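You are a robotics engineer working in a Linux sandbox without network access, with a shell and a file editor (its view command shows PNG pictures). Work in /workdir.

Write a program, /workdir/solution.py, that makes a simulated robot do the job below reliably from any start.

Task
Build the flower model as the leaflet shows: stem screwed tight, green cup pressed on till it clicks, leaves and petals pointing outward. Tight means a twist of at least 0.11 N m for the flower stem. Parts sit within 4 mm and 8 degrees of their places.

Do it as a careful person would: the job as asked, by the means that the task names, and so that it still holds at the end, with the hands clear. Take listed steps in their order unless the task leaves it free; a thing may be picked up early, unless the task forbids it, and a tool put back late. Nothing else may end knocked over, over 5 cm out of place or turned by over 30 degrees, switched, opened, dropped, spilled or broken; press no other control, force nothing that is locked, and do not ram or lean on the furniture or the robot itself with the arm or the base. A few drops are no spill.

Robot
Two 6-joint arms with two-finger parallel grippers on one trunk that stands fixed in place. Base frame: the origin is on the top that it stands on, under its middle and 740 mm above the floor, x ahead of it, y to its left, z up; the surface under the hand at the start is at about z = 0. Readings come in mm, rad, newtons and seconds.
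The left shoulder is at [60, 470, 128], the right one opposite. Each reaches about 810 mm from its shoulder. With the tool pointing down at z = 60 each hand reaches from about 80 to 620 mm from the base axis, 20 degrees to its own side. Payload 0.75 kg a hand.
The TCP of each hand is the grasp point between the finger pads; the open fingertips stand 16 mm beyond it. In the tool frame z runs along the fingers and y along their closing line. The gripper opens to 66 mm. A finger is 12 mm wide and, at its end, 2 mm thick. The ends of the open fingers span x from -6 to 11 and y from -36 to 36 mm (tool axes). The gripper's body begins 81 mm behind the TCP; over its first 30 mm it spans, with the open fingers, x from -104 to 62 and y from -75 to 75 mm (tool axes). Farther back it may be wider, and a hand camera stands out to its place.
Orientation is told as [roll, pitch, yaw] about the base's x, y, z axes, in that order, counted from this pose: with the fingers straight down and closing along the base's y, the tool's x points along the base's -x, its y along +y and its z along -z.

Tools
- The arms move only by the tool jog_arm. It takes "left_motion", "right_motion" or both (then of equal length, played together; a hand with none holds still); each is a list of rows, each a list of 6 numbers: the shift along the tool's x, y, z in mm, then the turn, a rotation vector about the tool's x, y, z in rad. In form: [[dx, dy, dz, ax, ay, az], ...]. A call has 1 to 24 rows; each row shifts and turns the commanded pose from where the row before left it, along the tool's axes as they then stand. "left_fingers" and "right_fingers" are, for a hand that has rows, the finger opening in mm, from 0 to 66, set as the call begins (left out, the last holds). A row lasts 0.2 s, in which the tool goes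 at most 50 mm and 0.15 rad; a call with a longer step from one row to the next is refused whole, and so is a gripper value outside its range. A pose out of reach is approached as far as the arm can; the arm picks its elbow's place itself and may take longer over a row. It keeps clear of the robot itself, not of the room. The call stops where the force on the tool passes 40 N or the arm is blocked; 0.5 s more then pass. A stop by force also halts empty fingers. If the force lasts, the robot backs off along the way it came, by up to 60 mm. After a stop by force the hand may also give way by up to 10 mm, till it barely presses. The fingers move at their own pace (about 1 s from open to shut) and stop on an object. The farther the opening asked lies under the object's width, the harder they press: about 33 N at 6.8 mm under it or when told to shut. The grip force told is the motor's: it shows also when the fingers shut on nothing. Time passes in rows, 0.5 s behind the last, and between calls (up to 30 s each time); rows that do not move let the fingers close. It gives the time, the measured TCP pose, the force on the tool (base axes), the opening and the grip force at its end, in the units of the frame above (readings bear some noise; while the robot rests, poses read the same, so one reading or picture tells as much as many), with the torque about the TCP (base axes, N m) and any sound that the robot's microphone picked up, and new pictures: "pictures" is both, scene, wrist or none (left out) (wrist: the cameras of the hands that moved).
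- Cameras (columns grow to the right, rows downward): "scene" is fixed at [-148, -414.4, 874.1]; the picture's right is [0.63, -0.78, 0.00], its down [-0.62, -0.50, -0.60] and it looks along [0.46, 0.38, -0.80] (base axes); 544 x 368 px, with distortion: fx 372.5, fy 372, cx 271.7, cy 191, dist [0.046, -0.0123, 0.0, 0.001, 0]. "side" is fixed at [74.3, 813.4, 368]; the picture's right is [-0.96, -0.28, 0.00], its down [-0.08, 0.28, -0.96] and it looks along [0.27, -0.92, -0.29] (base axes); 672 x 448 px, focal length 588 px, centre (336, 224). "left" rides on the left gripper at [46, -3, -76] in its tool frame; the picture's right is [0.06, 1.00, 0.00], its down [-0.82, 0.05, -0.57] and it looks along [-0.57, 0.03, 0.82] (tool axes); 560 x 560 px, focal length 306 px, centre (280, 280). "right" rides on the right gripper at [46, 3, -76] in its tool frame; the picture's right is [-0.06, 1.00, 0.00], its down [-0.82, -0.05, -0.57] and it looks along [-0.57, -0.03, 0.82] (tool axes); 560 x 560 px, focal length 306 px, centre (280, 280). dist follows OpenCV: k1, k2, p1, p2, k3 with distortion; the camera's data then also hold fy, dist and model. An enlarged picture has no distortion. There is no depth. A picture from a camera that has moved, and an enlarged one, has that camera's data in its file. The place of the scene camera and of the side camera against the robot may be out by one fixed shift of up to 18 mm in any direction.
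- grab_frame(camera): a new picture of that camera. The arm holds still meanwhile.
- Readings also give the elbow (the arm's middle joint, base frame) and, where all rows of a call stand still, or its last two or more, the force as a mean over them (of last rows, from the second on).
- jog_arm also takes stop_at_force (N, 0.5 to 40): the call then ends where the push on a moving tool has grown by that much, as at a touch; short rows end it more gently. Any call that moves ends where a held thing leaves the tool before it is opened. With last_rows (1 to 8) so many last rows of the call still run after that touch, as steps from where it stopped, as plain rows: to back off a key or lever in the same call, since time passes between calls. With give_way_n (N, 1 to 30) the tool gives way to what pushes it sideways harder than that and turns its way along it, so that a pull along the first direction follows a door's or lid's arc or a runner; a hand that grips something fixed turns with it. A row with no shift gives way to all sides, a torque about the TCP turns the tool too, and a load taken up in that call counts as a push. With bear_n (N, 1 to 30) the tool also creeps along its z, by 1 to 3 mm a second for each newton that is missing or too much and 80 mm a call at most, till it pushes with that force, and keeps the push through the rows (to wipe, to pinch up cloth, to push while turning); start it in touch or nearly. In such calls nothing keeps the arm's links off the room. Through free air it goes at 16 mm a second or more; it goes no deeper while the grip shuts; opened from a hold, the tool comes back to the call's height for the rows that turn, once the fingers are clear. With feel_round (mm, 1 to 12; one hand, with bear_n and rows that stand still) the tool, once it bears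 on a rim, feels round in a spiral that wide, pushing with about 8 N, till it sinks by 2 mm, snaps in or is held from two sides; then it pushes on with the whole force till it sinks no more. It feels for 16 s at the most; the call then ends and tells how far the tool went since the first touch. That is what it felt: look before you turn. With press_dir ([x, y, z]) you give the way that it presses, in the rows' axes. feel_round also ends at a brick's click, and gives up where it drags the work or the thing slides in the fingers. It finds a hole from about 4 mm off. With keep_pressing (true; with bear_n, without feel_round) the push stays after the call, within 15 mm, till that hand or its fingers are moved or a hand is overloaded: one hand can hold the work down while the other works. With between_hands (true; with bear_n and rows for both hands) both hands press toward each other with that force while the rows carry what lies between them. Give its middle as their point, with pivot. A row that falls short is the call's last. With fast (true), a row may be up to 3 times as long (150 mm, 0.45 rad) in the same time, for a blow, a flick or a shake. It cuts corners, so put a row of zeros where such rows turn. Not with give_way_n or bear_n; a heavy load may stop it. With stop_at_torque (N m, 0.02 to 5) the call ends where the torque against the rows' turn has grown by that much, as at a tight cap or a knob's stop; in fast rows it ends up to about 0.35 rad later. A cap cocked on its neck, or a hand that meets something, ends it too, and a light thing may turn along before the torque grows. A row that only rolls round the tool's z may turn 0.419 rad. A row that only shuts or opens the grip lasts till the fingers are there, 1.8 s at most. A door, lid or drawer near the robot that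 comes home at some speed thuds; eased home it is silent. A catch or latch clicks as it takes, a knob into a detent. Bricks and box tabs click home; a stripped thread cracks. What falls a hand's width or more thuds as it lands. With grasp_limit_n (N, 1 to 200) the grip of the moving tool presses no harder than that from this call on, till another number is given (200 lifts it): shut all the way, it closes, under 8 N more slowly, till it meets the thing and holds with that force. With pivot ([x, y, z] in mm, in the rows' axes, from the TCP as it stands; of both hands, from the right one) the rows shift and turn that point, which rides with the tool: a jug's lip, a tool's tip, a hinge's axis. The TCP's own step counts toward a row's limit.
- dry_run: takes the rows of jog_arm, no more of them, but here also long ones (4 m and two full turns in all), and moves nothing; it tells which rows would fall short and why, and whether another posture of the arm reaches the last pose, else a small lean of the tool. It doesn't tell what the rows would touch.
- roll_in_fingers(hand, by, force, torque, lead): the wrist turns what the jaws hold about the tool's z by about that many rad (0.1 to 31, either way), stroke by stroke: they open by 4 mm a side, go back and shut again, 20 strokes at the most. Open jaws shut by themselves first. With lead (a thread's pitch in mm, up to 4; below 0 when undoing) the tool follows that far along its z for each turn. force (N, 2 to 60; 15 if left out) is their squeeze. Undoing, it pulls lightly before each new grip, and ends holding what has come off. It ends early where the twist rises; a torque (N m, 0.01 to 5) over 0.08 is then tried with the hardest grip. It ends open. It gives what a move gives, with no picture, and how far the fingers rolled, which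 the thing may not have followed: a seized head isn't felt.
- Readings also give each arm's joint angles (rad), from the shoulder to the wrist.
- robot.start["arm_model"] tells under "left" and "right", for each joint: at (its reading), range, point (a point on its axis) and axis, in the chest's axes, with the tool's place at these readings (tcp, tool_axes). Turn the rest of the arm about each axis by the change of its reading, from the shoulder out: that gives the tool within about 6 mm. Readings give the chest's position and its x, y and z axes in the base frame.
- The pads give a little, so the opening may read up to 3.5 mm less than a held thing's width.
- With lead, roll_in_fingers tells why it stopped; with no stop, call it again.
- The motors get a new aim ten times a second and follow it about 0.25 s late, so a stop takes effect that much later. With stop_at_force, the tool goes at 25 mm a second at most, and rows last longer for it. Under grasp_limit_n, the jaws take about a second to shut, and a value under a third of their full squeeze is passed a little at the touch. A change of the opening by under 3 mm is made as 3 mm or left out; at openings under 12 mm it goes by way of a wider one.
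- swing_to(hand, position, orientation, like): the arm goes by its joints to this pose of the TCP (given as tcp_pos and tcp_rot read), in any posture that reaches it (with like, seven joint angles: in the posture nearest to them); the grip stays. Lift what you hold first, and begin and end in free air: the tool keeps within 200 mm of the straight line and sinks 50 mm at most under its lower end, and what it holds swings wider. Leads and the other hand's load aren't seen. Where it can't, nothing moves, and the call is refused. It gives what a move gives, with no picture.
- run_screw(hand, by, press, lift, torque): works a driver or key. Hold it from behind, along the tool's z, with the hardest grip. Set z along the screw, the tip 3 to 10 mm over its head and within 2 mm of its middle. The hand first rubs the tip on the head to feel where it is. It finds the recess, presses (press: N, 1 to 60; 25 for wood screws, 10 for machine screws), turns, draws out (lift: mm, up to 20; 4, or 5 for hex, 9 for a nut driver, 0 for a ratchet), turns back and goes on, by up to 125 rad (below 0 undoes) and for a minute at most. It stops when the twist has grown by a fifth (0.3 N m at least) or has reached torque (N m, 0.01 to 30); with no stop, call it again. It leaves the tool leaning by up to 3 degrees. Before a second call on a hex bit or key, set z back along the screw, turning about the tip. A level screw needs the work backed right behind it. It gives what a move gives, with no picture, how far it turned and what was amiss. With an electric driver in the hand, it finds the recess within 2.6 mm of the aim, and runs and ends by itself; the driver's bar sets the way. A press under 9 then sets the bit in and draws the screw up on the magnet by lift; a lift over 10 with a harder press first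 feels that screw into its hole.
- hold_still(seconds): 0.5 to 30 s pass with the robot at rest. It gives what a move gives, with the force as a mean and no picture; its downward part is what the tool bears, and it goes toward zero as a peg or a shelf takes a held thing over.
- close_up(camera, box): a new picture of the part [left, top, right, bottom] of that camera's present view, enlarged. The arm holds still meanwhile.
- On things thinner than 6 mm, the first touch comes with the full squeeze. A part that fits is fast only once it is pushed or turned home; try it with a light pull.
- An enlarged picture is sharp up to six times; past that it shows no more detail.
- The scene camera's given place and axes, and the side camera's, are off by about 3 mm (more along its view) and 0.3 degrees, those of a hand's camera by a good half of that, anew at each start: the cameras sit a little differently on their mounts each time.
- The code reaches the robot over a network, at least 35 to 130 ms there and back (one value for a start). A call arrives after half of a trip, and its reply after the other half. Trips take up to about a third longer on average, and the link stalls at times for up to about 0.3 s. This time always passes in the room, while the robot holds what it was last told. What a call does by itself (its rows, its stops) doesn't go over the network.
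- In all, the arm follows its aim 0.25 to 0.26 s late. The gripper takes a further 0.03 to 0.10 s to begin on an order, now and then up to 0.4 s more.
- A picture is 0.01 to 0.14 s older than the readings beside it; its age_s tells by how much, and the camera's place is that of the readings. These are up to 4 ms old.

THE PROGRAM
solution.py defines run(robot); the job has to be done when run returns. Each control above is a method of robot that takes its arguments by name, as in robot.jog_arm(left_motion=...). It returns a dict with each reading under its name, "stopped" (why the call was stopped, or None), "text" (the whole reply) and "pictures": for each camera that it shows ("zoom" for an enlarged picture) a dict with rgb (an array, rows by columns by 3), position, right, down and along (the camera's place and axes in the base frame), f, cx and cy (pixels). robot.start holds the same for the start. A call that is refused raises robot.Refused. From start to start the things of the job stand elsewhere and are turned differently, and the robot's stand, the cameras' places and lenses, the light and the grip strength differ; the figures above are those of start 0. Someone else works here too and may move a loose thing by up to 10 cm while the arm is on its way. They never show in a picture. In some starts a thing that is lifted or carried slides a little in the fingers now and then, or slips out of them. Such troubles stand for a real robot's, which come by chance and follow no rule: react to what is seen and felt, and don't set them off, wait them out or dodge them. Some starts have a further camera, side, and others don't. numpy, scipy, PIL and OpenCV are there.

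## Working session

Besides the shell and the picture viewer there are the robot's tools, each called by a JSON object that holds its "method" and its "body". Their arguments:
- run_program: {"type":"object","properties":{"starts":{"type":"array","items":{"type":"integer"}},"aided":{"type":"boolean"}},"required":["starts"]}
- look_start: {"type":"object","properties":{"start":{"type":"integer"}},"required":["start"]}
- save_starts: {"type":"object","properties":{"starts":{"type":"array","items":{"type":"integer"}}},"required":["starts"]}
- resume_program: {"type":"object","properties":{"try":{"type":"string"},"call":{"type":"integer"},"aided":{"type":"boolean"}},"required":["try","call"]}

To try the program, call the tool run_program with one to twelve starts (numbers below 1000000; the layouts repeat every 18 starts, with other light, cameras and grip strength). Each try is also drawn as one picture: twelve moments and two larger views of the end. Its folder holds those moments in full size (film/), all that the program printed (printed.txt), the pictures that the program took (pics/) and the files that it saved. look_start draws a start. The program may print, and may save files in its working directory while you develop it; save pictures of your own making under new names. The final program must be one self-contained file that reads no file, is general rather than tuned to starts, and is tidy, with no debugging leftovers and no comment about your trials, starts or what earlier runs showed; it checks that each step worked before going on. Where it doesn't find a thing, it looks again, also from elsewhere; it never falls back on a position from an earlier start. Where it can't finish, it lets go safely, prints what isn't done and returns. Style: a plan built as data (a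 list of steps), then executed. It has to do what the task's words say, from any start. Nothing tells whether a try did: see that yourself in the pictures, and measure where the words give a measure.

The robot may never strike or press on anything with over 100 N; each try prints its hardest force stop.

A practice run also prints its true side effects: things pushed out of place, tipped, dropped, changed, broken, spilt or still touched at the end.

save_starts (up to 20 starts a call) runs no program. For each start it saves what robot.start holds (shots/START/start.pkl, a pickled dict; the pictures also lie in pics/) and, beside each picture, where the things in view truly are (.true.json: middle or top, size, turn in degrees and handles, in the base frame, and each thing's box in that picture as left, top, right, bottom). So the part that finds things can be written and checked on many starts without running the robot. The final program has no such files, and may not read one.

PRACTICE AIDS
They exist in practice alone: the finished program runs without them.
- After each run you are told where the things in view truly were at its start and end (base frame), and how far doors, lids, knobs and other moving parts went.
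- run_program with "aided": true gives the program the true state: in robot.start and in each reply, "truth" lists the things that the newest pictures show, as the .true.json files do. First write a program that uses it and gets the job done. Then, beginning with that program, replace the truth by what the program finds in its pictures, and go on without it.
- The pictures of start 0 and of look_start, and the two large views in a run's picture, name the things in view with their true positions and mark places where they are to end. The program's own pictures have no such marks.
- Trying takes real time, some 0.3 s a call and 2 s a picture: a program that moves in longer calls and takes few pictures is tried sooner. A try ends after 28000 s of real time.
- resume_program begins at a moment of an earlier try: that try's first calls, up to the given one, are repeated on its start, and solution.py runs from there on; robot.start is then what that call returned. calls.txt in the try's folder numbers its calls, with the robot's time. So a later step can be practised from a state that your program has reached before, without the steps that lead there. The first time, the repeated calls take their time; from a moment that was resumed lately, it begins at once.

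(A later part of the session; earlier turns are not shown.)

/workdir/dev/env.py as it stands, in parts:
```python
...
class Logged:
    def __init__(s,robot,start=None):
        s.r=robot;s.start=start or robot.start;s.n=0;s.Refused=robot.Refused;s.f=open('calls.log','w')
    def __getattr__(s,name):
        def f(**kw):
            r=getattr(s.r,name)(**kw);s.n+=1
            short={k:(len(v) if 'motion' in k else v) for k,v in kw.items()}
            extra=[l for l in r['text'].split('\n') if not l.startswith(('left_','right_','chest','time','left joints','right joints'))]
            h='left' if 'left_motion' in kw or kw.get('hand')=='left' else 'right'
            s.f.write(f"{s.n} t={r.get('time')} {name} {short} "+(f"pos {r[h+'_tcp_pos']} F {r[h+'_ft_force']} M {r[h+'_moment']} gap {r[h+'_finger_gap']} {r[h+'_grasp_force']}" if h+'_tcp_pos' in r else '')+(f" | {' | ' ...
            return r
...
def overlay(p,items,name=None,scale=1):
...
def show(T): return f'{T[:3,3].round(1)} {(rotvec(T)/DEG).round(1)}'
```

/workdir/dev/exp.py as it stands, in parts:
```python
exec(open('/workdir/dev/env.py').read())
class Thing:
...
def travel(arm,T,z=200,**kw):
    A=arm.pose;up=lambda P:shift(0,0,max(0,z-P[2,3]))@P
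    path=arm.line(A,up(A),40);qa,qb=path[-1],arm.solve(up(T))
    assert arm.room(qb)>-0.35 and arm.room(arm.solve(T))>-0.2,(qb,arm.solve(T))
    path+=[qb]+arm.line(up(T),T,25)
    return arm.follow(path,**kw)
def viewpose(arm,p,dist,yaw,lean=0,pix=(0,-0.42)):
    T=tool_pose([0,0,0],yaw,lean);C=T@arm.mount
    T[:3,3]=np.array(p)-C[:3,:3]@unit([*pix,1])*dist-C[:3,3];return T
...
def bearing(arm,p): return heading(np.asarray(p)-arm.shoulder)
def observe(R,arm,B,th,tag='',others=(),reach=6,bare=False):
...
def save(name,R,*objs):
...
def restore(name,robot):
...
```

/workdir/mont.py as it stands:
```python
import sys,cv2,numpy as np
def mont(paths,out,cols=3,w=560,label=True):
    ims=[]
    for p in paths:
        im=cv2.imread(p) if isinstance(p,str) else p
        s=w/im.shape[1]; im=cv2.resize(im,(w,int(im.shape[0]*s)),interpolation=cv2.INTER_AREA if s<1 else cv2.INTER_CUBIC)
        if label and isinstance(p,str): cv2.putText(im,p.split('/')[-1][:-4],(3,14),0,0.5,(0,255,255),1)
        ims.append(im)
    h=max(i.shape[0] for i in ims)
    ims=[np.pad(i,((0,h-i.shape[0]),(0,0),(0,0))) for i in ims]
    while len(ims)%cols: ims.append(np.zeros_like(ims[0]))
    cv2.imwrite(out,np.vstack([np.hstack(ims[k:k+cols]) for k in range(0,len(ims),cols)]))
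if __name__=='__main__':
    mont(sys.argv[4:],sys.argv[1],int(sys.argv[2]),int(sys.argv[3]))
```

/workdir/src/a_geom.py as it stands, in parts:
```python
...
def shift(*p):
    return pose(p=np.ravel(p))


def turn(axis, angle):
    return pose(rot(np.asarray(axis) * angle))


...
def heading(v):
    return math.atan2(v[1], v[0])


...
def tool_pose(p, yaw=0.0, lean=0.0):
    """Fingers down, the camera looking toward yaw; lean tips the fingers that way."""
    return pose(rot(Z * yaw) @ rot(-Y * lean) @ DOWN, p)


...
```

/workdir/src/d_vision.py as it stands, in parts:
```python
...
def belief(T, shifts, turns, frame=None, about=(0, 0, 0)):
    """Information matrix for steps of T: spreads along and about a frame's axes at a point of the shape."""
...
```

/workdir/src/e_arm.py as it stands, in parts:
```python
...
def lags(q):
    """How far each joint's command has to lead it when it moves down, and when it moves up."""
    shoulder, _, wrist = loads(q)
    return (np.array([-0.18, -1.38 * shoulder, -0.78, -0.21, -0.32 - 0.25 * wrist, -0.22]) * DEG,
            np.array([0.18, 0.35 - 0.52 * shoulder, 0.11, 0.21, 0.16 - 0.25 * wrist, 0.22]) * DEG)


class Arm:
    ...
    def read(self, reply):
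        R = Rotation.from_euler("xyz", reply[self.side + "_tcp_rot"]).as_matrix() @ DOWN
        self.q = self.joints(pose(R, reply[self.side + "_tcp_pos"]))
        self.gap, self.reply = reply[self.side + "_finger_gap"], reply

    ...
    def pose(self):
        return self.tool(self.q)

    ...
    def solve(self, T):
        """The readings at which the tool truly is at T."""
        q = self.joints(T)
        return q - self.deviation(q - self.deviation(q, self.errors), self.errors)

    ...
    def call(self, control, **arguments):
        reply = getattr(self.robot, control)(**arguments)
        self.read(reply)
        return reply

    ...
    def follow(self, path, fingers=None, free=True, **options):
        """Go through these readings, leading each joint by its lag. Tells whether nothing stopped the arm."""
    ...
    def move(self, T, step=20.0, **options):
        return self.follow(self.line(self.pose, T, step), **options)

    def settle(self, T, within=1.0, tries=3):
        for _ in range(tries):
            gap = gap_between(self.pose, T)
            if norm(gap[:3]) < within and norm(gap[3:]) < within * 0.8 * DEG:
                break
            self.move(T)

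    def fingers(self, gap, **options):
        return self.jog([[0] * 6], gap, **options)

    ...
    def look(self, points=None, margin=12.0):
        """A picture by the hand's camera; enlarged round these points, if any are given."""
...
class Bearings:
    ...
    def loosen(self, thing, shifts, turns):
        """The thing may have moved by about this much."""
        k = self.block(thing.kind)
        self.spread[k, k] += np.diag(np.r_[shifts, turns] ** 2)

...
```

View /workdir/v/a.png

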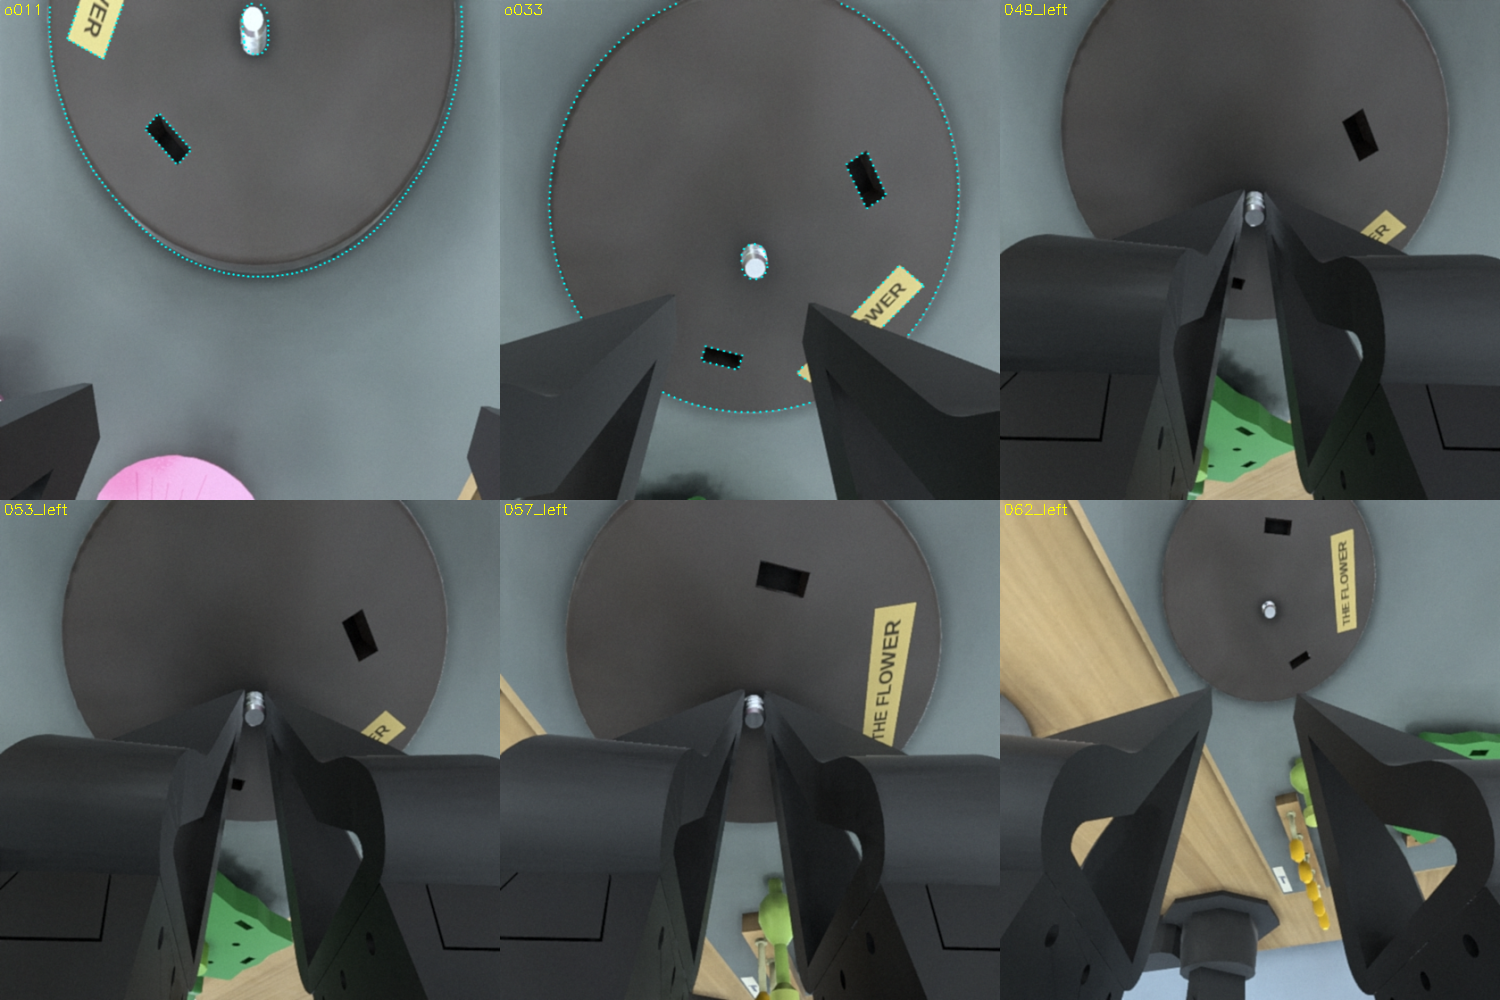

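```bash
cd /workdir && python - <<'E'
s=open('dev/env.py').read()
s=s.replace("""kw.get('hand')=='left' else 'right'""","""kw.get('hand')=='left' else 'right' if 'right_motion' in kw or 'hand' in kw else s.h;s.h=h""").replace("s.n=0;s.Ref","s.n=0;s.h='left';s.Ref")
open('dev/env.py','w').write(s)
E
cat >> dev/exp.py <<'E'
def grip(z,yaw=0,lean=0,x=0):
    "tool in the part's frame: fingertips' middle at (x,0,z)"
    return tool_pose([x,0,z],yaw,lean)@shift(-3.5,0,-16)
def held_fit(R,arm,kind,rel,tag='',P=None,reach=4):
    T=arm.pose@rel
    if P is None: P=arm.look(put(T,kind.shape.points),8)
    f=fit([P],kind.shape,T,reach,belief(T,(3,0.7,3),np.array([2,8,2])*DEG,arm.pose,about=put(inv(rel),[3.5,0,14])))
    overlay(P,[(kind.shape,f.pose)],f'h{R.n:03d}.png')
    new=inv(arm.pose)@f.pose
    print(R.n,'held',tag,'%.2f'%f.score,f.seen,'change',show(inv(rel)@new),'sd',np.sqrt(np.diag(np.linalg.inv(f.information)))*np.r_[1,1,1,57,57,57])
    return new
def lag(a): return ((a.aim-a.q)/DEG).round(2)
E
cat > solution.py <<'E'
exec(open('/workdir/dev/exp.py').read())
def run(robot):
    R,L,a,B,base,cup=restore('cal',robot)
    stem=Thing(STEM,shift(305,-230,8));yaw=bearing(a,base.pose[:3,3])
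    g=grip(65,20*DEG);G=stem.pose@g
    travel(a,shift(0,0,75)@G,200,fingers=45);f,P=observe(R,a,None,stem)
    stem.pose=shift(stem.pose[:3,3]);G=stem.pose@g
    a.move(shift(0,0,15)@G);a.move(G,8);a.settle(G);a.fingers(0)
    rel=inv(a.pose)@stem.pose
    a.move(shift(0,0,90)@G,15);rel=held_fit(R,a,STEM,rel)
    lab=heading(base.pose[:3,0]);print(yaw/DEG,lab/DEG)
    seat=shift(base.pose[:3,3])@turn(Z,(170-20)*DEG)
    travel(a,shift(0,0,30)@seat@inv(rel),200)
    for k,h in enumerate((16,15)):
        rel=held_fit(R,a,STEM,rel)
        f,P=observe(R,a,B,base,others=[(STEM.shape,a.pose@rel)])
        seat=pose(f.pose[:3,:3]@turn(Z,150*DEG-lab)[:3,:3],f.pose[:3,3])
        print('off',show(inv(seat)@a.pose@rel))
        a.move(shift(0,0,h)@seat@inv(rel),5);a.settle(shift(0,0,h)@seat@inv(rel),0.6)
    print('off',show(inv(seat)@a.pose@rel))
    a.rel=rel;a.seat=seat;save('stem',R,L,a,B,base,cup)
    for h in(10,6,2,-2):
        a.move(shift(0,0,h)@seat@inv(rel),3,free=False);print('off',show(inv(seat)@a.pose@rel),lag(a))
    a.look()
    r=a.call('roll_in_fingers',hand='right',by=31,force=20,torque=0.15,lead=1.25);print(r['text']);print('off',show(inv(seat)@a.pose@rel));a.look()
E
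```

```text
(no output)
```

{"method": "resume_program", "body": {"try": "010_start0", "call": 31}}

```text
start 0: the program ran to its end; ended at 127 s after 23 calls; force stops 0; side effects: flower stem is still touched; picture: runs/011_start0/film.png
truly, at the start (base frame, mm): flower model base middle [338.0, -11.0, 26.0], turned 87.0 degrees; model petal middle [213.0, 347.0, 5.0], turned 25.0 degrees; model petal middle [345.0, 284.0, 35.0], turned -90.0 degrees; model petal middle [430.0, 284.0, 35.0], turned -90.0 degrees; model petal middle [300.0, 164.0, 35.0], turned -90.0 degrees; model petal middle [390.0, 164.0, 35.0], turned -90.0 degrees; model leaf middle [460.0, -340.0, 41.0], turned -90.0 degrees; model leaf middle [341.0, -431.0, 3.0], turned -166.0 degrees; model stamen middle [253.0, -195.0, 44.0], turned -90.0 degrees; model stamen middle [253.0, -237.0, 44.0], turned -90.0 degrees; model stamen middle [253.0, -279.0, 44.0], turned -90.0 degrees; model stamen middle [253.0, -321.0, 44.0], turned -90.0 degrees; model stamen middle [253.0, -363.0, 44.0], turned -90.0 degrees; model pistil middle [278.0, -137.0, 47.0], turned 37.0 degrees; flower stem middle [305.0, -230.0, 67.0], turned -90.0 degrees; sepal cup middle [400.0, -195.0, 34.0], turned -90.0 degrees
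truly, at the end (base frame, mm): flower model base middle [338.0, -11.0, 26.0], turned 87.0 degrees; model petal middle [213.0, 347.0, 5.0], turned 25.0 degrees; model petal middle [345.0, 284.0, 35.0], turned -90.0 degrees; model petal middle [430.0, 284.0, 35.0], turned -90.0 degrees; model petal middle [300.0, 164.0, 35.0], turned -90.0 degrees; model petal middle [390.0, 164.0, 35.0], turned -90.0 degrees; model leaf middle [460.0, -340.0, 41.0], turned -90.0 degrees; model leaf middle [341.0, -431.0, 3.0], turned -166.0 degrees; model stamen middle [253.0, -195.0, 44.0], turned -90.0 degrees; model stamen middle [253.0, -237.0, 44.0], turned -90.0 degrees; model stamen middle [253.0, -279.0, 44.0], turned -90.0 degrees; model stamen middle [253.0, -321.0, 44.0], turned -90.0 degrees; model stamen middle [253.0, -363.0, 44.0], turned -90.0 degrees; model pistil middle [278.0, -137.0, 47.0], turned 37.0 degrees; flower stem middle [338.0, -11.0, 95.0], turned -174.0 degrees; sepal cup middle [400.0, -195.0, 34.0], turned -90.0 degrees
33  stem 0.91 192 [ 305.9 -231.     8.9] [ 0.1 -0.7  0.8] 
40 held  0.95 209 change [-1.   0.1 -0.3] [-0.3 -0.5 -0.6] sd [0.15 0.1  0.23 0.07 0.14 1.54]
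58.83454689443717 -3.24530696439206
42 held  0.98 210 change [ 0.1  0.1 -0.3] [ 0.1  0.  -1. ] sd [0.13 0.09 0.2  0.06 0.12 1.45]
43  base 0.82 256 [337.4 -10.8  31.7] [ 0.1 -0.5 -3.4] chi 1.6
off [-0.3 -1.3 30. ] [ 0.5 -0.1 -0.6]
45 held  0.97 211 change [ 0. -0.  0.] [ 0.  -0.  -0.4] sd [0.12 0.09 0.2  0.06 0.12 1.44]
46  base 0.86 254 [337.4 -11.   31.8] [ 0.2 -0.3 -3.3] chi 0.9
off [-0.   0.4 15.4] [ 0.3 -0.1 -0.6]
off [-0.1 -0.6 15.5] [-0.1  0.   0. ]
saved stem at call 47
off [ 0.  -0.2 11.2] [-0.2  0.   0.1] [ 0.17 -1.99 -0.07 -0.22 -0.18 -0.19]
off [-1.7 -0.4  7.2] [-0.3  0.3 -0. ] [ 0.22 -0.11 -0.33  0.03  0.08 -0.24]
off [-1.7 -0.6  7.1] [-0.6  0.2 -0. ] [ 0.23  0.19 -0.12  0.45 -0.2  -0.23]
off [-1.7 -1.1  7.2] [-1.   0.3 -0. ] [ 0.21  0.61 -0.09  0.5  -0.26 -0.24]
time: 127.2
left_tcp_pos: [284.1, 335.3, 229.3]
left_tcp_rot: [0.01, -0.019, -0.003]
left_ft_force: [1.2, -0.4, -0.5]
left_moment: [-0.01, 0.01, -0.01]
left_finger_gap: 65.9
left_grasp_force: 0.1
left_joint angles: [0.555, -0.33, 0.0, 1.908, -0.017, 1.553, 0.55]
left_elbow: [25.2, 491.1, 430.9]
right_tcp_pos: [338.7, -16.0, 123.4]
right_tcp_rot: [-0.037, -0.021, -2.053]
right_ft_force: [-1.2, -0.9, -0.7]
right_moment: [-0.01, -0.18, -0.01]
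right_finger_gap: 17.3
right_grasp_force: 18.5
right_joint angles: [1.007, 0.691, 0.0, 0.874, 0.035, 1.599, 3.06]
right_elbow: [187.2, -270.0, 321.0]
chest position: [0.0, 0.1, 127.8]
chest axes: [[1.0, 0.0, 0.0], [0.0, 1.0, 0.0], [0.0, 0.0, 1.0]]
fingers rolled: 4.171
strokes: 6
stopped: the arm has no room for the strokes
off [ 0.8 -3.6 10.8] [ 0.1 -1.4 74.1]
```

```bash
cd /workdir && cat runs/011_start0/calls.log | cut -c1-260; rm -f v/*.png; P=runs/011_start0; python mont.py v/a.png 3 500 $P/o033.png $P/h040.png $P/h045.png $P/o046.png $(ls $P/pics/*right.png | tail -2)
```

```text
32 t=68.2 jog_arm {'right_motion': 6, 'right_fingers': 45.0} pos [306.8, -228.0, 165.5] F [0.8, 0.1, 3.3] M [-0.12, 0.19, 0.03] gap 45.1 0.1 | 
33 t=None close_up {'camera': 'right', 'box': [190, 85, 353, 248]} 
34 t=69.8 jog_arm {'right_motion': 4} pos [310.4, -232.2, 104.3] F [1.1, 1.1, 3.0] M [-0.13, 0.14, -0.02] gap 45.1 0.0 | 
35 t=70.7 jog_arm {'right_motion': 2} pos [307.8, -229.9, 89.9] F [1.8, 0.5, 3.6] M [-0.12, 0.19, 0.0] gap 45.1 0.0 | 
36 t=71.5 jog_arm {'right_motion': 1} pos [307.9, -231.4, 89.4] F [-5.1, -5.0, -2.4] M [0.08, -0.19, 0.02] gap 45.1 0.1 | 
37 t=72.3 jog_arm {'right_motion': 1} pos [309.7, -230.8, 90.3] F [-4.6, -3.9, -0.1] M [-0.04, 0.19, -0.06] gap 45.1 0.1 | 
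38 t=73.5 jog_arm {'right_motion': 1, 'right_fingers': 0.0} pos [310.3, -229.2, 90.4] F [-4.9, -4.5, -0.1] M [0.13, -0.06, -0.06] gap 16.5 33.1 | 
39 t=75.3 jog_arm {'right_motion': 6} pos [308.2, -231.3, 178.4] F [0.2, 0.4, -5.3] M [0.05, -0.19, -0.03] gap 16.5 33.6 | 
40 t=None close_up {'camera': 'right', 'box': [118, 100, 415, 397]} 
41 t=80.6 jog_arm {'right_motion': 23} pos [333.1, -11.1, 142.4] F [10.9, 17.1, 3.5] M [-0.16, 0.08, -0.01] gap 16.7 32.8 | 
42 t=None close_up {'camera': 'right', 'box': [125, 97, 418, 390]} 
43 t=None close_up {'camera': 'right', 'box': [125, 0, 428, 303]} 
44 t=82.1 jog_arm {'right_motion': 3} pos [332.1, -12.8, 127.9] F [9.6, 16.4, 1.2] M [-0.14, 0.05, 0.02] gap 16.7 32.9 | 
45 t=None close_up {'camera': 'right', 'box': [126, 98, 417, 389]} 
46 t=None close_up {'camera': 'right', 'box': [115, 0, 433, 318]} 
47 t=83.1 jog_arm {'right_motion': 1} pos [332.2, -12.5, 127.9] F [10.4, 15.6, 1.7] M [-0.15, 0.07, 0.01] gap 16.7 32.5 | 
48 t=84.1 jog_arm {'right_motion': 2} pos [331.9, -12.9, 123.6] F [10.1, 14.5, 1.3] M [-0.17, 0.1, 0.03] gap 16.7 33.0 | 
49 t=85.1 jog_arm {'right_motion': 2} pos [333.1, -13.6, 119.6] F [3.9, 6.1, 9.5] M [-0.27, 0.03, -0.03] gap 16.7 32.9 | 
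50 t=86.1 jog_arm {'right_motion': 2} pos [333.0, -13.7, 119.5] F [5.6, 7.3, 13.6] M [-0.43, 0.0, -0.03] gap 16.7 33.1 | 
51 t=87.5 jog_arm {'right_motion': 4} pos [333.0, -13.7, 119.5] F [-0.6, -1.0, 12.1] M [-0.38, -0.15, -0.02] gap 16.7 33.5 | 
52 t=None grab_frame {'camera': 'right'} 
53 t=127.2 roll_in_fingers {'hand': 'right', 'by': 31, 'force': 20, 'torque': 0.15, 'lead': 1.25} pos [338.7, -16.0, 123.4] F [-1.2, -0.9, -0.7] M [-0.01, -0.18, -0.01] gap 17.3 18.5 | fingers rolled: 4.171 | strokes: 6 | stopped: the arm has no room for the s
54 t=None grab_frame {'camera': 'right'} 
```

View /workdir/v/a.png

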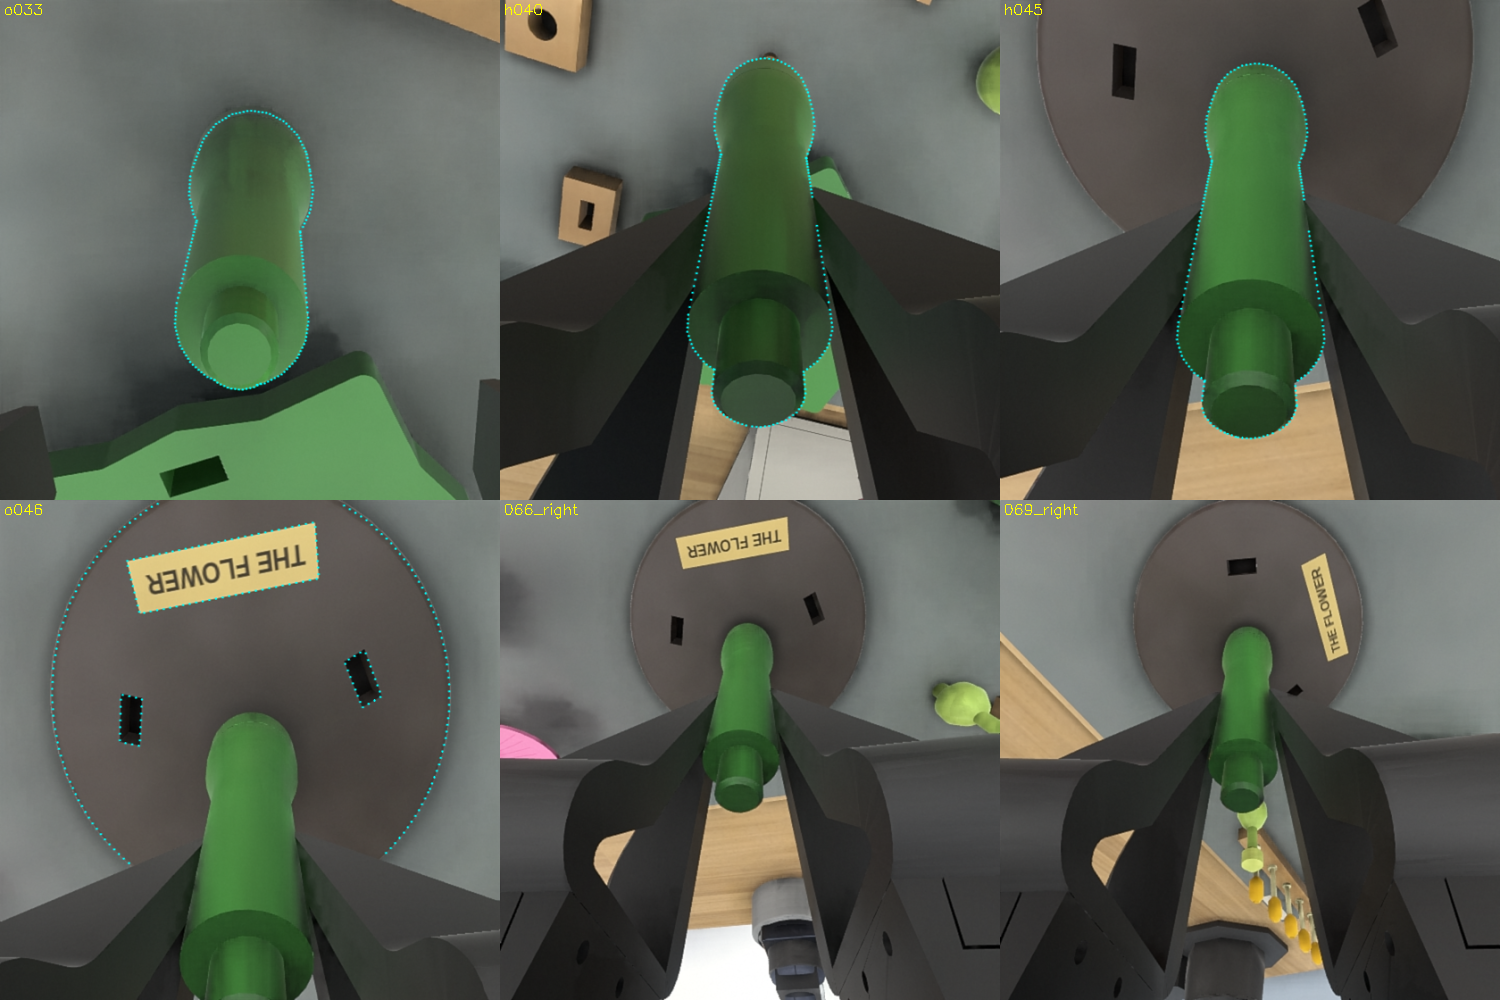

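```bash
cd /workdir && cat > solution.py <<'E'
exec(open('/workdir/dev/exp.py').read())
def run(robot):
    R,L,a,B,base,cup=restore('stem',robot);rel,seat=a.rel,a.seat
    for h in(10,4):
        a.move(shift(0,0,h)@seat@inv(rel),3,free=False);print('off',show(inv(seat)@a.pose@rel),lag(a))
    a.fingers(32)
    stem=Thing(STEM,shift(0,0,7)@seat);p=base.pose[:3,3];yaw=bearing(a,p)
    def at(roll): return tool_pose(p+[0,0,85],yaw-roll)
    for k in range(5):
        a.follow([a.solve(at(-2.2))],fingers=32);a.settle(at(-2.2),0.7)
        f,P=observe(R,a,None,stem);print('stem height',(inv(base.pose)@f.pose)[:3,3],'q5',a.q[5])
        a.fingers(0,grasp_limit_n=15)
        for j in range(11):
            r=a.jog([[0,0,0,0,0,0.2]]*2);a.aim=a.aim+[0,0,0,0,0,0.4]
            print('  ',k,j,r['right_moment'][2],lag(a)[5],r['right_grasp_force'],a.gap,(a.pose[:3,3]-p).round(1),r['stopped'])
            if lag(a)[5]>3: break
        a.fingers(32)
E
```

```text
(no output)
```

{"method": "resume_program", "body": {"try": "011_start0", "call": 47}}

```text
start 0: the program ran to its end; ended at 197 s after 94 calls; force stops 0; side effects: none; picture: runs/012_start0/film.png
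truly, at the start (base frame, mm): flower model base middle [338.0, -11.0, 26.0], turned 87.0 degrees; model petal middle [213.0, 347.0, 5.0], turned 25.0 degrees; model petal middle [345.0, 284.0, 35.0], turned -90.0 degrees; model petal middle [430.0, 284.0, 35.0], turned -90.0 degrees; model petal middle [300.0, 164.0, 35.0], turned -90.0 degrees; model petal middle [390.0, 164.0, 35.0], turned -90.0 degrees; model leaf middle [460.0, -340.0, 41.0], turned -90.0 degrees; model leaf middle [341.0, -431.0, 3.0], turned -166.0 degrees; model stamen middle [253.0, -195.0, 44.0], turned -90.0 degrees; model stamen middle [253.0, -237.0, 44.0], turned -90.0 degrees; model stamen middle [253.0, -279.0, 44.0], turned -90.0 degrees; model stamen middle [253.0, -321.0, 44.0], turned -90.0 degrees; model stamen middle [253.0, -363.0, 44.0], turned -90.0 degrees; model pistil middle [278.0, -137.0, 47.0], turned 37.0 degrees; flower stem middle [305.0, -230.0, 67.0], turned -90.0 degrees; sepal cup middle [400.0, -195.0, 34.0], turned -90.0 degrees
truly, at the end (base frame, mm): flower model base middle [340.0, -12.0, 26.0], turned 85.0 degrees; model petal middle [213.0, 347.0, 5.0], turned 25.0 degrees; model petal middle [345.0, 284.0, 35.0], turned -90.0 degrees; model petal middle [430.0, 284.0, 35.0], turned -90.0 degrees; model petal middle [300.0, 164.0, 35.0], turned -90.0 degrees; model petal middle [390.0, 164.0, 35.0], turned -90.0 degrees; model leaf middle [460.0, -340.0, 41.0], turned -90.0 degrees; model leaf middle [341.0, -431.0, 3.0], turned -166.0 degrees; model stamen middle [253.0, -195.0, 44.0], turned -90.0 degrees; model stamen middle [253.0, -237.0, 44.0], turned -90.0 degrees; model stamen middle [253.0, -279.0, 44.0], turned -90.0 degrees; model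 stamen middle [253.0, -321.0, 44.0], turned -90.0 degrees; model stamen middle [253.0, -363.0, 44.0], turned -90.0 degrees; model pistil middle [278.0, -137.0, 47.0], turned 37.0 degrees; flower stem middle [340.0, -12.0, 91.0], turned -99.0 degrees; sepal cup middle [400.0, -195.0, 34.0], turned -90.0 degrees
019
   1 0 0.02 0.75 12.2 17.3 [ 1.3 -1.8 85.1] None
   1 1 0.04 0.75 12.0 17.3 [ 1.3 -1.8 85.1] None
   1 2 0.05 0.66 12.6 17.3 [ 1.2 -1.9 85. ] None
   1 3 0.02 0.58 12.5 17.3 [ 1.  -2.  84.9] None
   1 4 0.03 0.87 13.0 17.3 [ 0.8 -2.  84.9] None
   1 5 0.01 0.6 12.7 17.3 [ 1.  -1.9 85.1] None
   1 6 0.02 0.52 12.9 17.3 [ 0.8 -1.8 85. ] None
   1 7 0.04 0.45 12.4 17.3 [ 0.8 -1.5 85. ] None
   1 8 0.01 0.56 12.4 17.3 [ 1.  -1.7 84.9] None
   1 9 0.05 0.84 12.6 17.3 [ 1.3 -1.8 84.9] None
   1 10 0.05 0.67 12.3 17.3 [ 1.3 -1.9 84.7] None
90  stem 1.00 227 [339.1 -13.5  36.9] [  0.2  -0.3 151.3] 
stem height [ 1.95 -2.13  5.04] q5 -2.151847369798328
   2 0 0.03 0.61 12.9 17.3 [ 0.7 -1.9 85.4] None
   2 1 0.05 0.51 12.6 17.3 [ 1.  -1.6 85.3] None
   2 2 0.02 0.43 12.6 17.3 [ 1.3 -1.4 85.3] None
   2 3 0.04 0.54 12.6 17.3 [ 1.2 -1.3 85.2] None
   2 4 0.03 0.59 12.6 17.3 [ 1.6 -1.3 85.1] None
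   2 5 0.04 0.57 12.7 17.3 [ 2.  -1.5 85.1] None
   2 6 0.04 0.42 12.0 17.3 [ 2.3 -1.7 85. ] None
   2 7 0.03 0.6 12.4 17.3 [ 2.5 -2.2 84.8] None
   2 8 0.04 0.33 12.8 17.3 [ 2.5 -2.5 84.7] None
   2 9 0.06 0.34 12.4 17.3 [ 2.2 -2.7 84.7] None
   2 10 0.05 0.48 12.8 17.3 [ 1.9 -2.9 84.6] None
109  stem 1.00 232 [339.  -13.1  36.1] [  0.1  -0.3 152.1] 
stem height [ 1.83 -1.74  4.24] q5 -2.151109393242305
   3 0 0.04 0.28 13.0 17.6 [ 2.3 -2.1 84.8] None
   3 1 0.02 0.3 12.5 17.6 [ 2.3 -2.3 84.7] None
   3 2 0.02 0.49 12.1 17.6 [ 2.1 -2.3 84.7] None
   3 3 0.08 0.39 12.2 17.6 [ 1.9 -2.3 84.6] None
   3 4 0.03 0.34 12.8 17.3 [ 1.6 -2.3 84.6] None
   3 5 0.06 0.45 12.5 17.3 [ 1.4 -2.2 84.4] None
   3 6 0.03 0.3 12.2 17.3 [ 1.9 -1.8 84.3] None
   3 7 0.01 0.31 16.1 17.3 [ 1.9 -1.9 84.2] None
   3 8 0.04 0.17 16.1 17.3 [ 1.9 -1.9 84.1] None
   3 9 0.05 0.4 16.0 17.3 [ 1.9 -1.9 84.1] None
   3 10 0.03 0.23 16.6 17.3 [ 1.9 -1.9 84. ] None
128  stem 1.00 233 [339.3 -13.1  35.3] [  0.2  -0.3 152.6] 
stem height [ 2.16 -1.75  3.48] q5 -2.150927982369727
   4 0 0.05 0.42 12.8 17.6 [ 1.6 -1.9 81.7] None
   4 1 0.07 0.52 12.7 17.6 [ 1.7 -1.8 81.6] None
   4 2 0.07 0.51 12.8 17.6 [ 1.8 -1.8 81.5] None
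   4 3 0.04 0.25 12.6 17.6 [ 1.9 -1.7 81.4] None
   4 4 0.04 0.42 12.6 17.6 [ 1.9 -1.7 81.4] None
   4 5 0.04 0.31 13.2 17.6 [ 2.  -1.8 81.3] None
   4 6 0.03 0.41 12.9 17.6 [ 2.1 -1.4 81.2] None
   4 7 0.04 0.28 13.0 17.6 [ 2.3 -1.4 81. ] None
   4 8 0.03 0.49 12.5 17.6 [ 2.2 -1.5 81. ] None
   4 9 0.06 0.22 13.3 17.6 [ 2.2 -1.6 80.9] None
   4 10 0.02 0.49 12.7 17.6 [ 2.  -1.7 80.8] None
```

```bash
cd /workdir && head -20 runs/012_start0/printed.txt; sed -n 1,22p runs/012_start0/calls.log | cut -c1-200
cat > solution.py <<'E'
exec(open('/workdir/dev/exp.py').read())
def run(robot):
    R,L,a,B,base,cup=restore('stem',robot);R.n=141;a.read(robot.start);a.aim=a.q+np.mean(lags(a.q),0)
    p=base.pose[:3,3]+[2,-1.7,0];yaw=bearing(a,p);stem=Thing(STEM,shift(p+[0,0,2]))
    def at(roll): return tool_pose(p+[0,0,85],yaw-roll)
    for k,F in enumerate((15,15,30)):
        a.follow([a.solve(at(-2.2))],fingers=32);a.settle(at(-2.2),0.7)
        f,P=observe(R,a,None,stem);print('stem height',(inv(base.pose)@f.pose)[:3,3]);observe(R,a,None,base,others=[(STEM.shape,f.pose)])
        a.fingers(0,grasp_limit_n=F);big=0
        for j in range(11):
            r=a.jog([[0,0,0,0,0,0.2]]*2);a.aim=a.aim+[0,0,0,0,0,0.4]
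            print('  ',k,j,r['right_moment'][2],lag(a)[5],r['right_grasp_force'],a.gap,(a.pose[:3,3]-p).round(1),r['stopped'])
            big+=abs(r['right_moment'][2])>0.12
            if lag(a)[5]>5 or big>1: break
        a.fingers(32)
E
```

```text
off [-0.1  0.  11. ] [-0.2 -0.   0.1] [ 0.19 -1.86 -0.34 -0.24  0.01 -0.17]
off [-1.5 -0.2  6.7] [-0.3  0.3 -0. ] [ 0.19 -0.05 -0.14  0.03 -0.16  0.18]
55  stem 0.99 234 [337.4 -11.6  38.6] [  0.1  -0.3 149.8] 
stem height [ 0.18 -0.41  6.78] q5 -2.153815492466586
   0 0 0.02 0.15 13.3 17.6 [-0.6 -0.1 85.3] None
   0 1 0.06 0.5 12.5 17.6 [-0.5  0.1 85.2] None
   0 2 0.08 0.52 13.2 17.6 [-0.3  0.3 85.1] None
   0 3 0.06 0.2 13.0 17.6 [ 0.   0.7 85.2] None
   0 4 0.03 0.46 12.5 17.6 [ 0.4  0.7 85.1] None
   0 5 0.0 0.49 13.1 17.6 [ 0.9  0.2 84.9] None
   0 6 -0.01 0.37 12.5 17.6 [ 1.1  0.  84.8] None
   0 7 0.06 0.55 13.2 17.6 [ 1.2 -0.3 84.8] None
   0 8 0.05 0.34 13.4 17.6 [ 1.3 -0.3 84.6] None
   0 9 0.05 0.6 12.7 17.6 [ 1.2 -0.6 84.5] None
   0 10 0.05 0.43 12.9 17.6 [ 0.9 -0.8 84.3] None
71  stem 1.00 236 [337.8 -11.6  37.8] [  0.2  -0.3 150.3] 
stem height [ 0.57 -0.3   5.97] q5 -2.147006338192019
   1 0 0.02 0.75 12.2 17.3 [ 1.3 -1.8 85.1] None
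   1 1 0.04 0.75 12.0 17.3 [ 1.3 -1.8 85.1] None
   1 2 0.05 0.66 12.6 17.3 [ 1.2 -1.9 85. ] None
48 t=84.1 jog_arm {'right_motion': 2} pos [331.9, -13.2, 123.4] F [8.9, 14.9, 1.2] M [-0.2, 0.08, -0.01] gap 16.5 32.5 | 
49 t=85.3 jog_arm {'right_motion': 3} pos [332.8, -13.6, 119.1] F [4.1, 7.1, 12.6] M [-0.34, -0.01, -0.01] gap 16.7 32.7 | 
50 t=86.3 jog_arm {'right_motion': 1, 'right_fingers': 32.0} pos [332.3, -13.6, 116.3] F [1.8, 3.6, 2.9] M [-0.23, 0.02, 0.03] gap 31.9 0.1 | 
51 t=87.3 jog_arm {'right_motion': 2, 'right_fingers': 32.0} pos [339.4, -15.0, 116.5] F [-8.0, -13.4, -2.5] M [0.09, -0.2, -0.04] gap 31.9 0.0 | 
52 t=88.1 jog_arm {'right_motion': 1} pos [338.3, -13.4, 116.6] F [-8.0, -13.1, -2.7] M [0.1, -0.14, -0.03] gap 31.9 0.0 | 
53 t=89.2 jog_arm {'right_motion': 1} pos [339.0, -15.3, 114.6] F [9.8, 15.1, 0.7] M [-0.16, 0.05, 0.02] gap 31.9 0.1 | 
54 t=90.1 jog_arm {'right_motion': 1} pos [338.1, -14.6, 116.1] F [-7.3, -12.4, -2.4] M [0.18, -0.04, 0.0] gap 31.9 0.0 | 
55 t=None close_up {'camera': 'right', 'box': [82, 81, 458, 457]} 
56 t=91.9 jog_arm {'right_motion': 1, 'grasp_limit_n': 15, 'right_fingers': 0.0} pos [338.3, -14.5, 116.0] F [-3.4, -7.8, -0.1] M [0.15, -0.13, -0.02] gap 17.6 13.1 | 
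57 t=92.9 jog_arm {'right_motion': 2} pos [338.3, -14.0, 115.9] F [-3.0, -3.6, 2.1] M [-0.16, 0.05, 0.02] gap 17.6 13.3 | 
58 t=93.9 jog_arm {'right_motion': 2} pos [338.4, -13.8, 115.8] F [-0.1, 0.9, 2.1] M [-0.23, 0.1, 0.06] gap 17.6 12.5 | 
59 t=94.8 jog_arm {'right_motion': 2} pos [338.7, -13.6, 115.7] F [0.0, 0.1, 2.4] M [-0.28, 0.14, 0.08] gap 17.6 13.2 | 
60 t=95.8 jog_arm {'right_motion': 2} pos [339.0, -13.2, 115.7] F [-1.0, -0.8, 1.8] M [-0.25, 0.12, 0.06] gap 17.6 13.0 | 
61 t=96.8 jog_arm {'right_motion': 2} pos [339.4, -13.2, 115.6] F [2.4, 4.6, 4.2] M [-0.2, 0.14, 0.03] gap 17.6 12.5 | 
62 t=97.8 jog_arm {'right_motion': 2} pos [339.8, -13.7, 115.4] F [4.3, 5.1, 5.1] M [-0.1, 0.04, 0.0] gap 17.6 13.1 | 
63 t=98.8 jog_arm {'right_motion': 2} pos [340.0, -13.9, 115.3] F [2.3, 2.7, 4.2] M [-0.04, 0.01, -0.01] gap 17.6 12.5 | 
64 t=99.8 jog_arm {'right_motion': 2} pos [340.1, -14.2, 115.3] F [-0.4, -1.0, 2.6] M [0.2, -0.16, 0.06] gap 17.6 13.2 | 
65 t=100.8 jog_arm {'right_motion': 2} pos [340.2, -14.2, 115.1] F [1.7, 1.3, 5.9] M [0.07, -0.1, 0.05] gap 17.6 13.4 | 
66 t=101.8 jog_arm {'right_motion': 2} pos [340.1, -14.5, 115.0] F [1.4, 0.1, 5.0] M [0.18, -0.13, 0.05] gap 17.6 12.7 | 
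67 t=102.8 jog_arm {'right_motion': 2} pos [339.8, -14.7, 114.9] F [-1.7, -4.1, 2.3] M [-0.07, 0.08, 0.05] gap 17.6 12.9 | 
68 t=103.8 jog_arm {'right_motion': 1, 'right_fingers': 32.0} pos [338.5, -13.1, 114.9] F [0.6, 1.4, 1.6] M [-0.19, 0.14, 0.01] gap 31.6 0.0 | 
69 t=109.2 jog_arm {'right_motion': 24, 'right_fingers': 32.0} pos [338.3, -13.5, 113.6] F [2.7, 3.4, -2.5] M [0.13, -0.11, 0.0] gap 31.6 0.0 | 
```

{"method": "resume_program", "body": {"try": "012_start0", "call": 141}}

```text
start 0: the program ran to its end; ended at 239 s after 38 calls; force stops 0; side effects: none; picture: runs/013_start0/film.png
truly, at the start (base frame, mm): flower model base middle [338.0, -11.0, 26.0], turned 87.0 degrees; model petal middle [213.0, 347.0, 5.0], turned 25.0 degrees; model petal middle [345.0, 284.0, 35.0], turned -90.0 degrees; model petal middle [430.0, 284.0, 35.0], turned -90.0 degrees; model petal middle [300.0, 164.0, 35.0], turned -90.0 degrees; model petal middle [390.0, 164.0, 35.0], turned -90.0 degrees; model leaf middle [460.0, -340.0, 41.0], turned -90.0 degrees; model leaf middle [341.0, -431.0, 3.0], turned -166.0 degrees; model stamen middle [253.0, -195.0, 44.0], turned -90.0 degrees; model stamen middle [253.0, -237.0, 44.0], turned -90.0 degrees; model stamen middle [253.0, -279.0, 44.0], turned -90.0 degrees; model stamen middle [253.0, -321.0, 44.0], turned -90.0 degrees; model stamen middle [253.0, -363.0, 44.0], turned -90.0 degrees; model pistil middle [278.0, -137.0, 47.0], turned 37.0 degrees; flower stem middle [305.0, -230.0, 67.0], turned -90.0 degrees; sepal cup middle [400.0, -195.0, 34.0], turned -90.0 degrees
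truly, at the end (base frame, mm): flower model base middle [340.0, -12.0, 26.0], turned 85.0 degrees; model petal middle [213.0, 347.0, 5.0], turned 25.0 degrees; model petal middle [345.0, 284.0, 35.0], turned -90.0 degrees; model petal middle [430.0, 284.0, 35.0], turned -90.0 degrees; model petal middle [300.0, 164.0, 35.0], turned -90.0 degrees; model petal middle [390.0, 164.0, 35.0], turned -90.0 degrees; model leaf middle [460.0, -340.0, 41.0], turned -90.0 degrees; model leaf middle [341.0, -431.0, 3.0], turned -166.0 degrees; model stamen middle [253.0, -195.0, 44.0], turned -90.0 degrees; model stamen middle [253.0, -237.0, 44.0], turned -90.0 degrees; model stamen middle [253.0, -279.0, 44.0], turned -90.0 degrees; model stamen middle [253.0, -321.0, 44.0], turned -90.0 degrees; model stamen middle [253.0, -363.0, 44.0], turned -90.0 degrees; model pistil middle [278.0, -137.0, 47.0], turned 37.0 degrees; flower stem middle [340.0, -12.0, 91.0], turned 61.0 degrees; sepal cup middle [400.0, -195.0, 34.0], turned -90.0 degrees
146  stem 1.00 227 [338.8 -12.7  34.3] [0.3 0.1 0.3] 
stem height [ 1.64 -1.34  2.45]
147  base 0.85 261 [338.1 -12.6  31.8] [ 0.3 -0.5 -5.4] 
   0 0 0.05 0.44 12.7 17.0 [ 1.  -0.4 88.3] None
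   0 1 0.05 -0.06 13.0 17.0 [ 0.8 -0.6 88.5] None
   0 2 0.06 0.27 12.5 17.0 [ 0.5 -0.9 88.5] None
   0 3 0.02 0.22 13.0 17.0 [-0.1 -1.  88.4] None
   0 4 0.01 0.24 12.9 17.0 [-0.5 -1.1 88.3] None
   0 5 0.02 0.38 12.5 17.0 [-0.8 -0.8 88.2] None
   0 6 0.06 0.41 12.7 17.0 [-1.1 -0.5 88.1] None
   0 7 0.14 0.85 12.2 17.0 [-1.4  0.1 88. ] None
   0 8 0.14 0.59 13.6 17.6 [ 0.2  0.  88.1] None
164  stem 1.00 226 [339.1 -12.4  33.8] [0.2 0.1 0.9] 
stem height [1.06 0.26 2.01]
165  base 0.84 261 [338.2 -12.2  32.1] [ 0.2 -0.5 -5.5] 
   1 0 0.18 1.24 12.8 17.6 [ 0.8 -0.1 82.2] None
   1 1 0.15 1.24 12.0 17.3 [ 1.1 -0.6 82.1] None
174  stem 1.00 224 [339.4 -12.7  33.8] [0.3 0.1 0.9] 
stem height [ 1.28 -0.36  1.65]
175  base 0.84 262 [339.  -12.7  32.1] [ 0.3 -0.5 -5.6] 
   2 0 0.3 1.93 32.8 16.7 [-1.5  0.3 86.2] None
   2 1 0.21 1.47 32.4 16.5 [-4.   2.7 86. ] None
```

```bash
cd /workdir && cat >> dev/exp.py <<'E'
def tpose(c,yaw,tilt,mid): return shift(c)@turn(Z,yaw*DEG)@turn(Y,tilt*DEG)@shift(-np.array(mid))
def pick(R,a,th,g,gap=40,z=200,others=()):
    G=th.pose@g
    travel(a,shift(0,0,45)@G,z,fingers=gap);f,P=observe(R,a,None,th,bare=True,others=others)
    G=th.pose@g
    a.move(shift(0,0,12)@G);a.move(G,8);a.settle(G,0.8);a.fingers(0,grasp_limit_n=200)
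    rel=inv(a.pose)@th.pose
    a.move(shift(0,0,40)@G,10);return held_fit(R,a,th.kind,rel,'picked')
E
cat > solution.py <<'E'
exec(open('/workdir/dev/exp.py').read())
def run(robot):
    R,L,a,B,base,cup=restore('stem',robot);R.n=179;a.read(robot.start);a.aim=a.q+np.mean(lags(a.q),0)
    B.loosen(base,(3,3,0.1),(0,0,0.05))
    a.move(shift(0,0,100)@a.pose)
    p=base.pose[:3,3]
    travel(a,viewpose(a,p,250,bearing(a,p),15*DEG),200,fingers=66);observe(R,a,B,base,others=[(STEM.shape,base.pose)])
    st=Thing(STEM,base.pose.copy());observe(R,a,None,st)
    leaf=Thing(LEAF,tpose([460,-340,41],-90,3,[44,0,20.5]))
    g=grip(4,180*DEG,10*DEG)
    rel=pick(R,a,leaf,g)
    seat=base.pose@LEAF_SEATS[1]
    travel(a,shift(0,0,60)@seat@inv(rel),210)
    for k,h in enumerate((30,18,17)):
        rel=held_fit(R,a,LEAF,rel)
        f,P=observe(R,a,B,base,others=[(LEAF.shape,a.pose@rel),(STEM.shape,base.pose)])
        seat=base.pose@LEAF_SEATS[1]
        print('off',show(inv(seat)@a.pose@rel),'local',show(inv(f.pose@LEAF_SEATS[1])@a.pose@rel))
        a.move(shift(0,0,h)@seat@inv(rel),8);a.settle(shift(0,0,h)@seat@inv(rel),0.5)
    print('off',show(inv(seat)@a.pose@rel))
    a.rel=rel;a.seat=seat;save('leaf',R,L,a,B,base,cup)
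    for h in(13,9,4,-2,-8):
        a.move(shift(0,0,h)@seat@inv(rel),3,free=False);print('off',show(inv(seat)@a.pose@rel),lag(a))
    held_fit(R,a,LEAF,rel)
E
```

```text
(no output)
```

{"method": "resume_program", "body": {"try": "013_start0", "call": 179}}

```text
start 0: the program ran to its end; ended at 275 s after 36 calls; force stops 0; side effects: flower leaf1 is still touched; picture: runs/014_start0/film.png
truly, at the start (base frame, mm): flower model base middle [338.0, -11.0, 26.0], turned 87.0 degrees; model petal middle [213.0, 347.0, 5.0], turned 25.0 degrees; model petal middle [345.0, 284.0, 35.0], turned -90.0 degrees; model petal middle [430.0, 284.0, 35.0], turned -90.0 degrees; model petal middle [300.0, 164.0, 35.0], turned -90.0 degrees; model petal middle [390.0, 164.0, 35.0], turned -90.0 degrees; model leaf middle [460.0, -340.0, 41.0], turned -90.0 degrees; model leaf middle [341.0, -431.0, 3.0], turned -166.0 degrees; model stamen middle [253.0, -195.0, 44.0], turned -90.0 degrees; model stamen middle [253.0, -237.0, 44.0], turned -90.0 degrees; model stamen middle [253.0, -279.0, 44.0], turned -90.0 degrees; model stamen middle [253.0, -321.0, 44.0], turned -90.0 degrees; model stamen middle [253.0, -363.0, 44.0], turned -90.0 degrees; model pistil middle [278.0, -137.0, 47.0], turned 37.0 degrees; flower stem middle [305.0, -230.0, 67.0], turned -90.0 degrees; sepal cup middle [400.0, -195.0, 34.0], turned -90.0 degrees
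truly, at the end (base frame, mm): flower model base middle [340.0, -12.0, 26.0], turned 85.0 degrees; model petal middle [213.0, 347.0, 5.0], turned 25.0 degrees; model petal middle [345.0, 284.0, 35.0], turned -90.0 degrees; model petal middle [430.0, 284.0, 35.0], turned -90.0 degrees; model petal middle [300.0, 164.0, 35.0], turned -90.0 degrees; model petal middle [390.0, 164.0, 35.0], turned -90.0 degrees; model leaf middle [362.0, -95.0, 74.0], turned -74.0 degrees; model leaf middle [341.0, -431.0, 3.0], turned -166.0 degrees; model stamen middle [253.0, -195.0, 44.0], turned -90.0 degrees; model stamen middle [253.0, -237.0, 44.0], turned -90.0 degrees; model stamen middle [253.0, -279.0, 44.0], turned -90.0 degrees; model stamen middle [253.0, -321.0, 44.0], turned -90.0 degrees; model stamen middle [253.0, -363.0, 44.0], turned -90.0 degrees; model pistil middle [278.0, -137.0, 47.0], turned 37.0 degrees; flower stem middle [340.0, -12.0, 91.0], turned 61.0 degrees; sepal cup middle [400.0, -195.0, 34.0], turned -90.0 degrees
182  base 0.54 274 [338.9 -13.2  34.8] [-0.4  1.6 -5.6] chi 14.5
183  stem 1.00 255 [339.9 -12.9  31.9] [-0.  0. -5.] 
185  leaf 1.00 234 [ 459.8 -292.9   23. ] [  3.2   3.2 -90.8] 
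190 held picked 0.84 170 change [-5.6 -0.2 -2.8] [-1.8  8.8 -0.2] sd [0.16 0.35 0.44 0.73 0.44 0.73]
192 held  0.84 172 change [-0.2  0.  -0.2] [-0.8 -0.1 -0.5] sd [0.17 0.36 0.47 0.68 0.45 0.69]
193  base 0.92 78 [339.5 -12.3  32.9] [-0.  -0.7 -5.5] chi 7.3
off [-2.9 -2.6 62.3] [-0.6 -0.   0.1] local [-2.  -2.2 61.4] [-1.3  0.2  0.2]
198 held  0.84 154 change [ 0.1  0.2 -0.2] [-0.7 -0.4 -0.7] sd [0.17 0.38 0.45 0.67 0.45 0.72]
199  base 0.91 78 [339.2 -12.8  32.3] [ 0.1 -0.7 -5.8] chi 6.4
off [-0.6  1.  29.7] [-0.6 -0.2 -0.6] local [-0.3  1.5 29.4] [-1.3 -0.1 -0.4]
204 held  0.85 152 change [-0.   0.3 -0.1] [-0.4 -0.2 -0.6] sd [0.17 0.39 0.45 0.66 0.44 0.72]
205  base 0.85 81 [339.1 -13.3  32.4] [ 0.1 -0.7 -5.8] chi 4.3
off [-0.2  0.9 18.6] [-0.4  0.1 -0.7] local [-0.3  1.4 18.3] [-1.1  0.1 -0.6]
off [-1.1 -0.3 19.7] [0.2 0.2 0.1]
saved leaf at call 209
off [ 1.6 -0.1 11.4] [-0.2 -0.2 -0. ] [ 0.   -0.49 -0.07 -0.25 -0.34 -0.08]
off [ 1.7 -0.2  9.6] [-0.1 -0.2 -0. ] [ 0.3  -0.27 -0.01 -0.17 -0.54  0.33]
off [1.4 0.3 9.4] [ 0.1 -0.  -0. ] [ 0.3   0.08  0.34 -0.14 -1.04  0.33]
off [0.9 1.2 9.6] [ 0.6  0.4 -0.1] [ 0.29  0.78  0.33  0.32 -1.08  0.25]
off [-0.1  1.8  9.2] [ 0.8  0.9 -0.3] [ 0.35  1.34  0.48  0.04 -1.27  0.16]
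215 held  0.85 160 change [ 0.6 -0.2  0.7] [-1.6 -2.8  0.3] sd [0.15 0.33 0.35 0.55 0.33 0.58]
```

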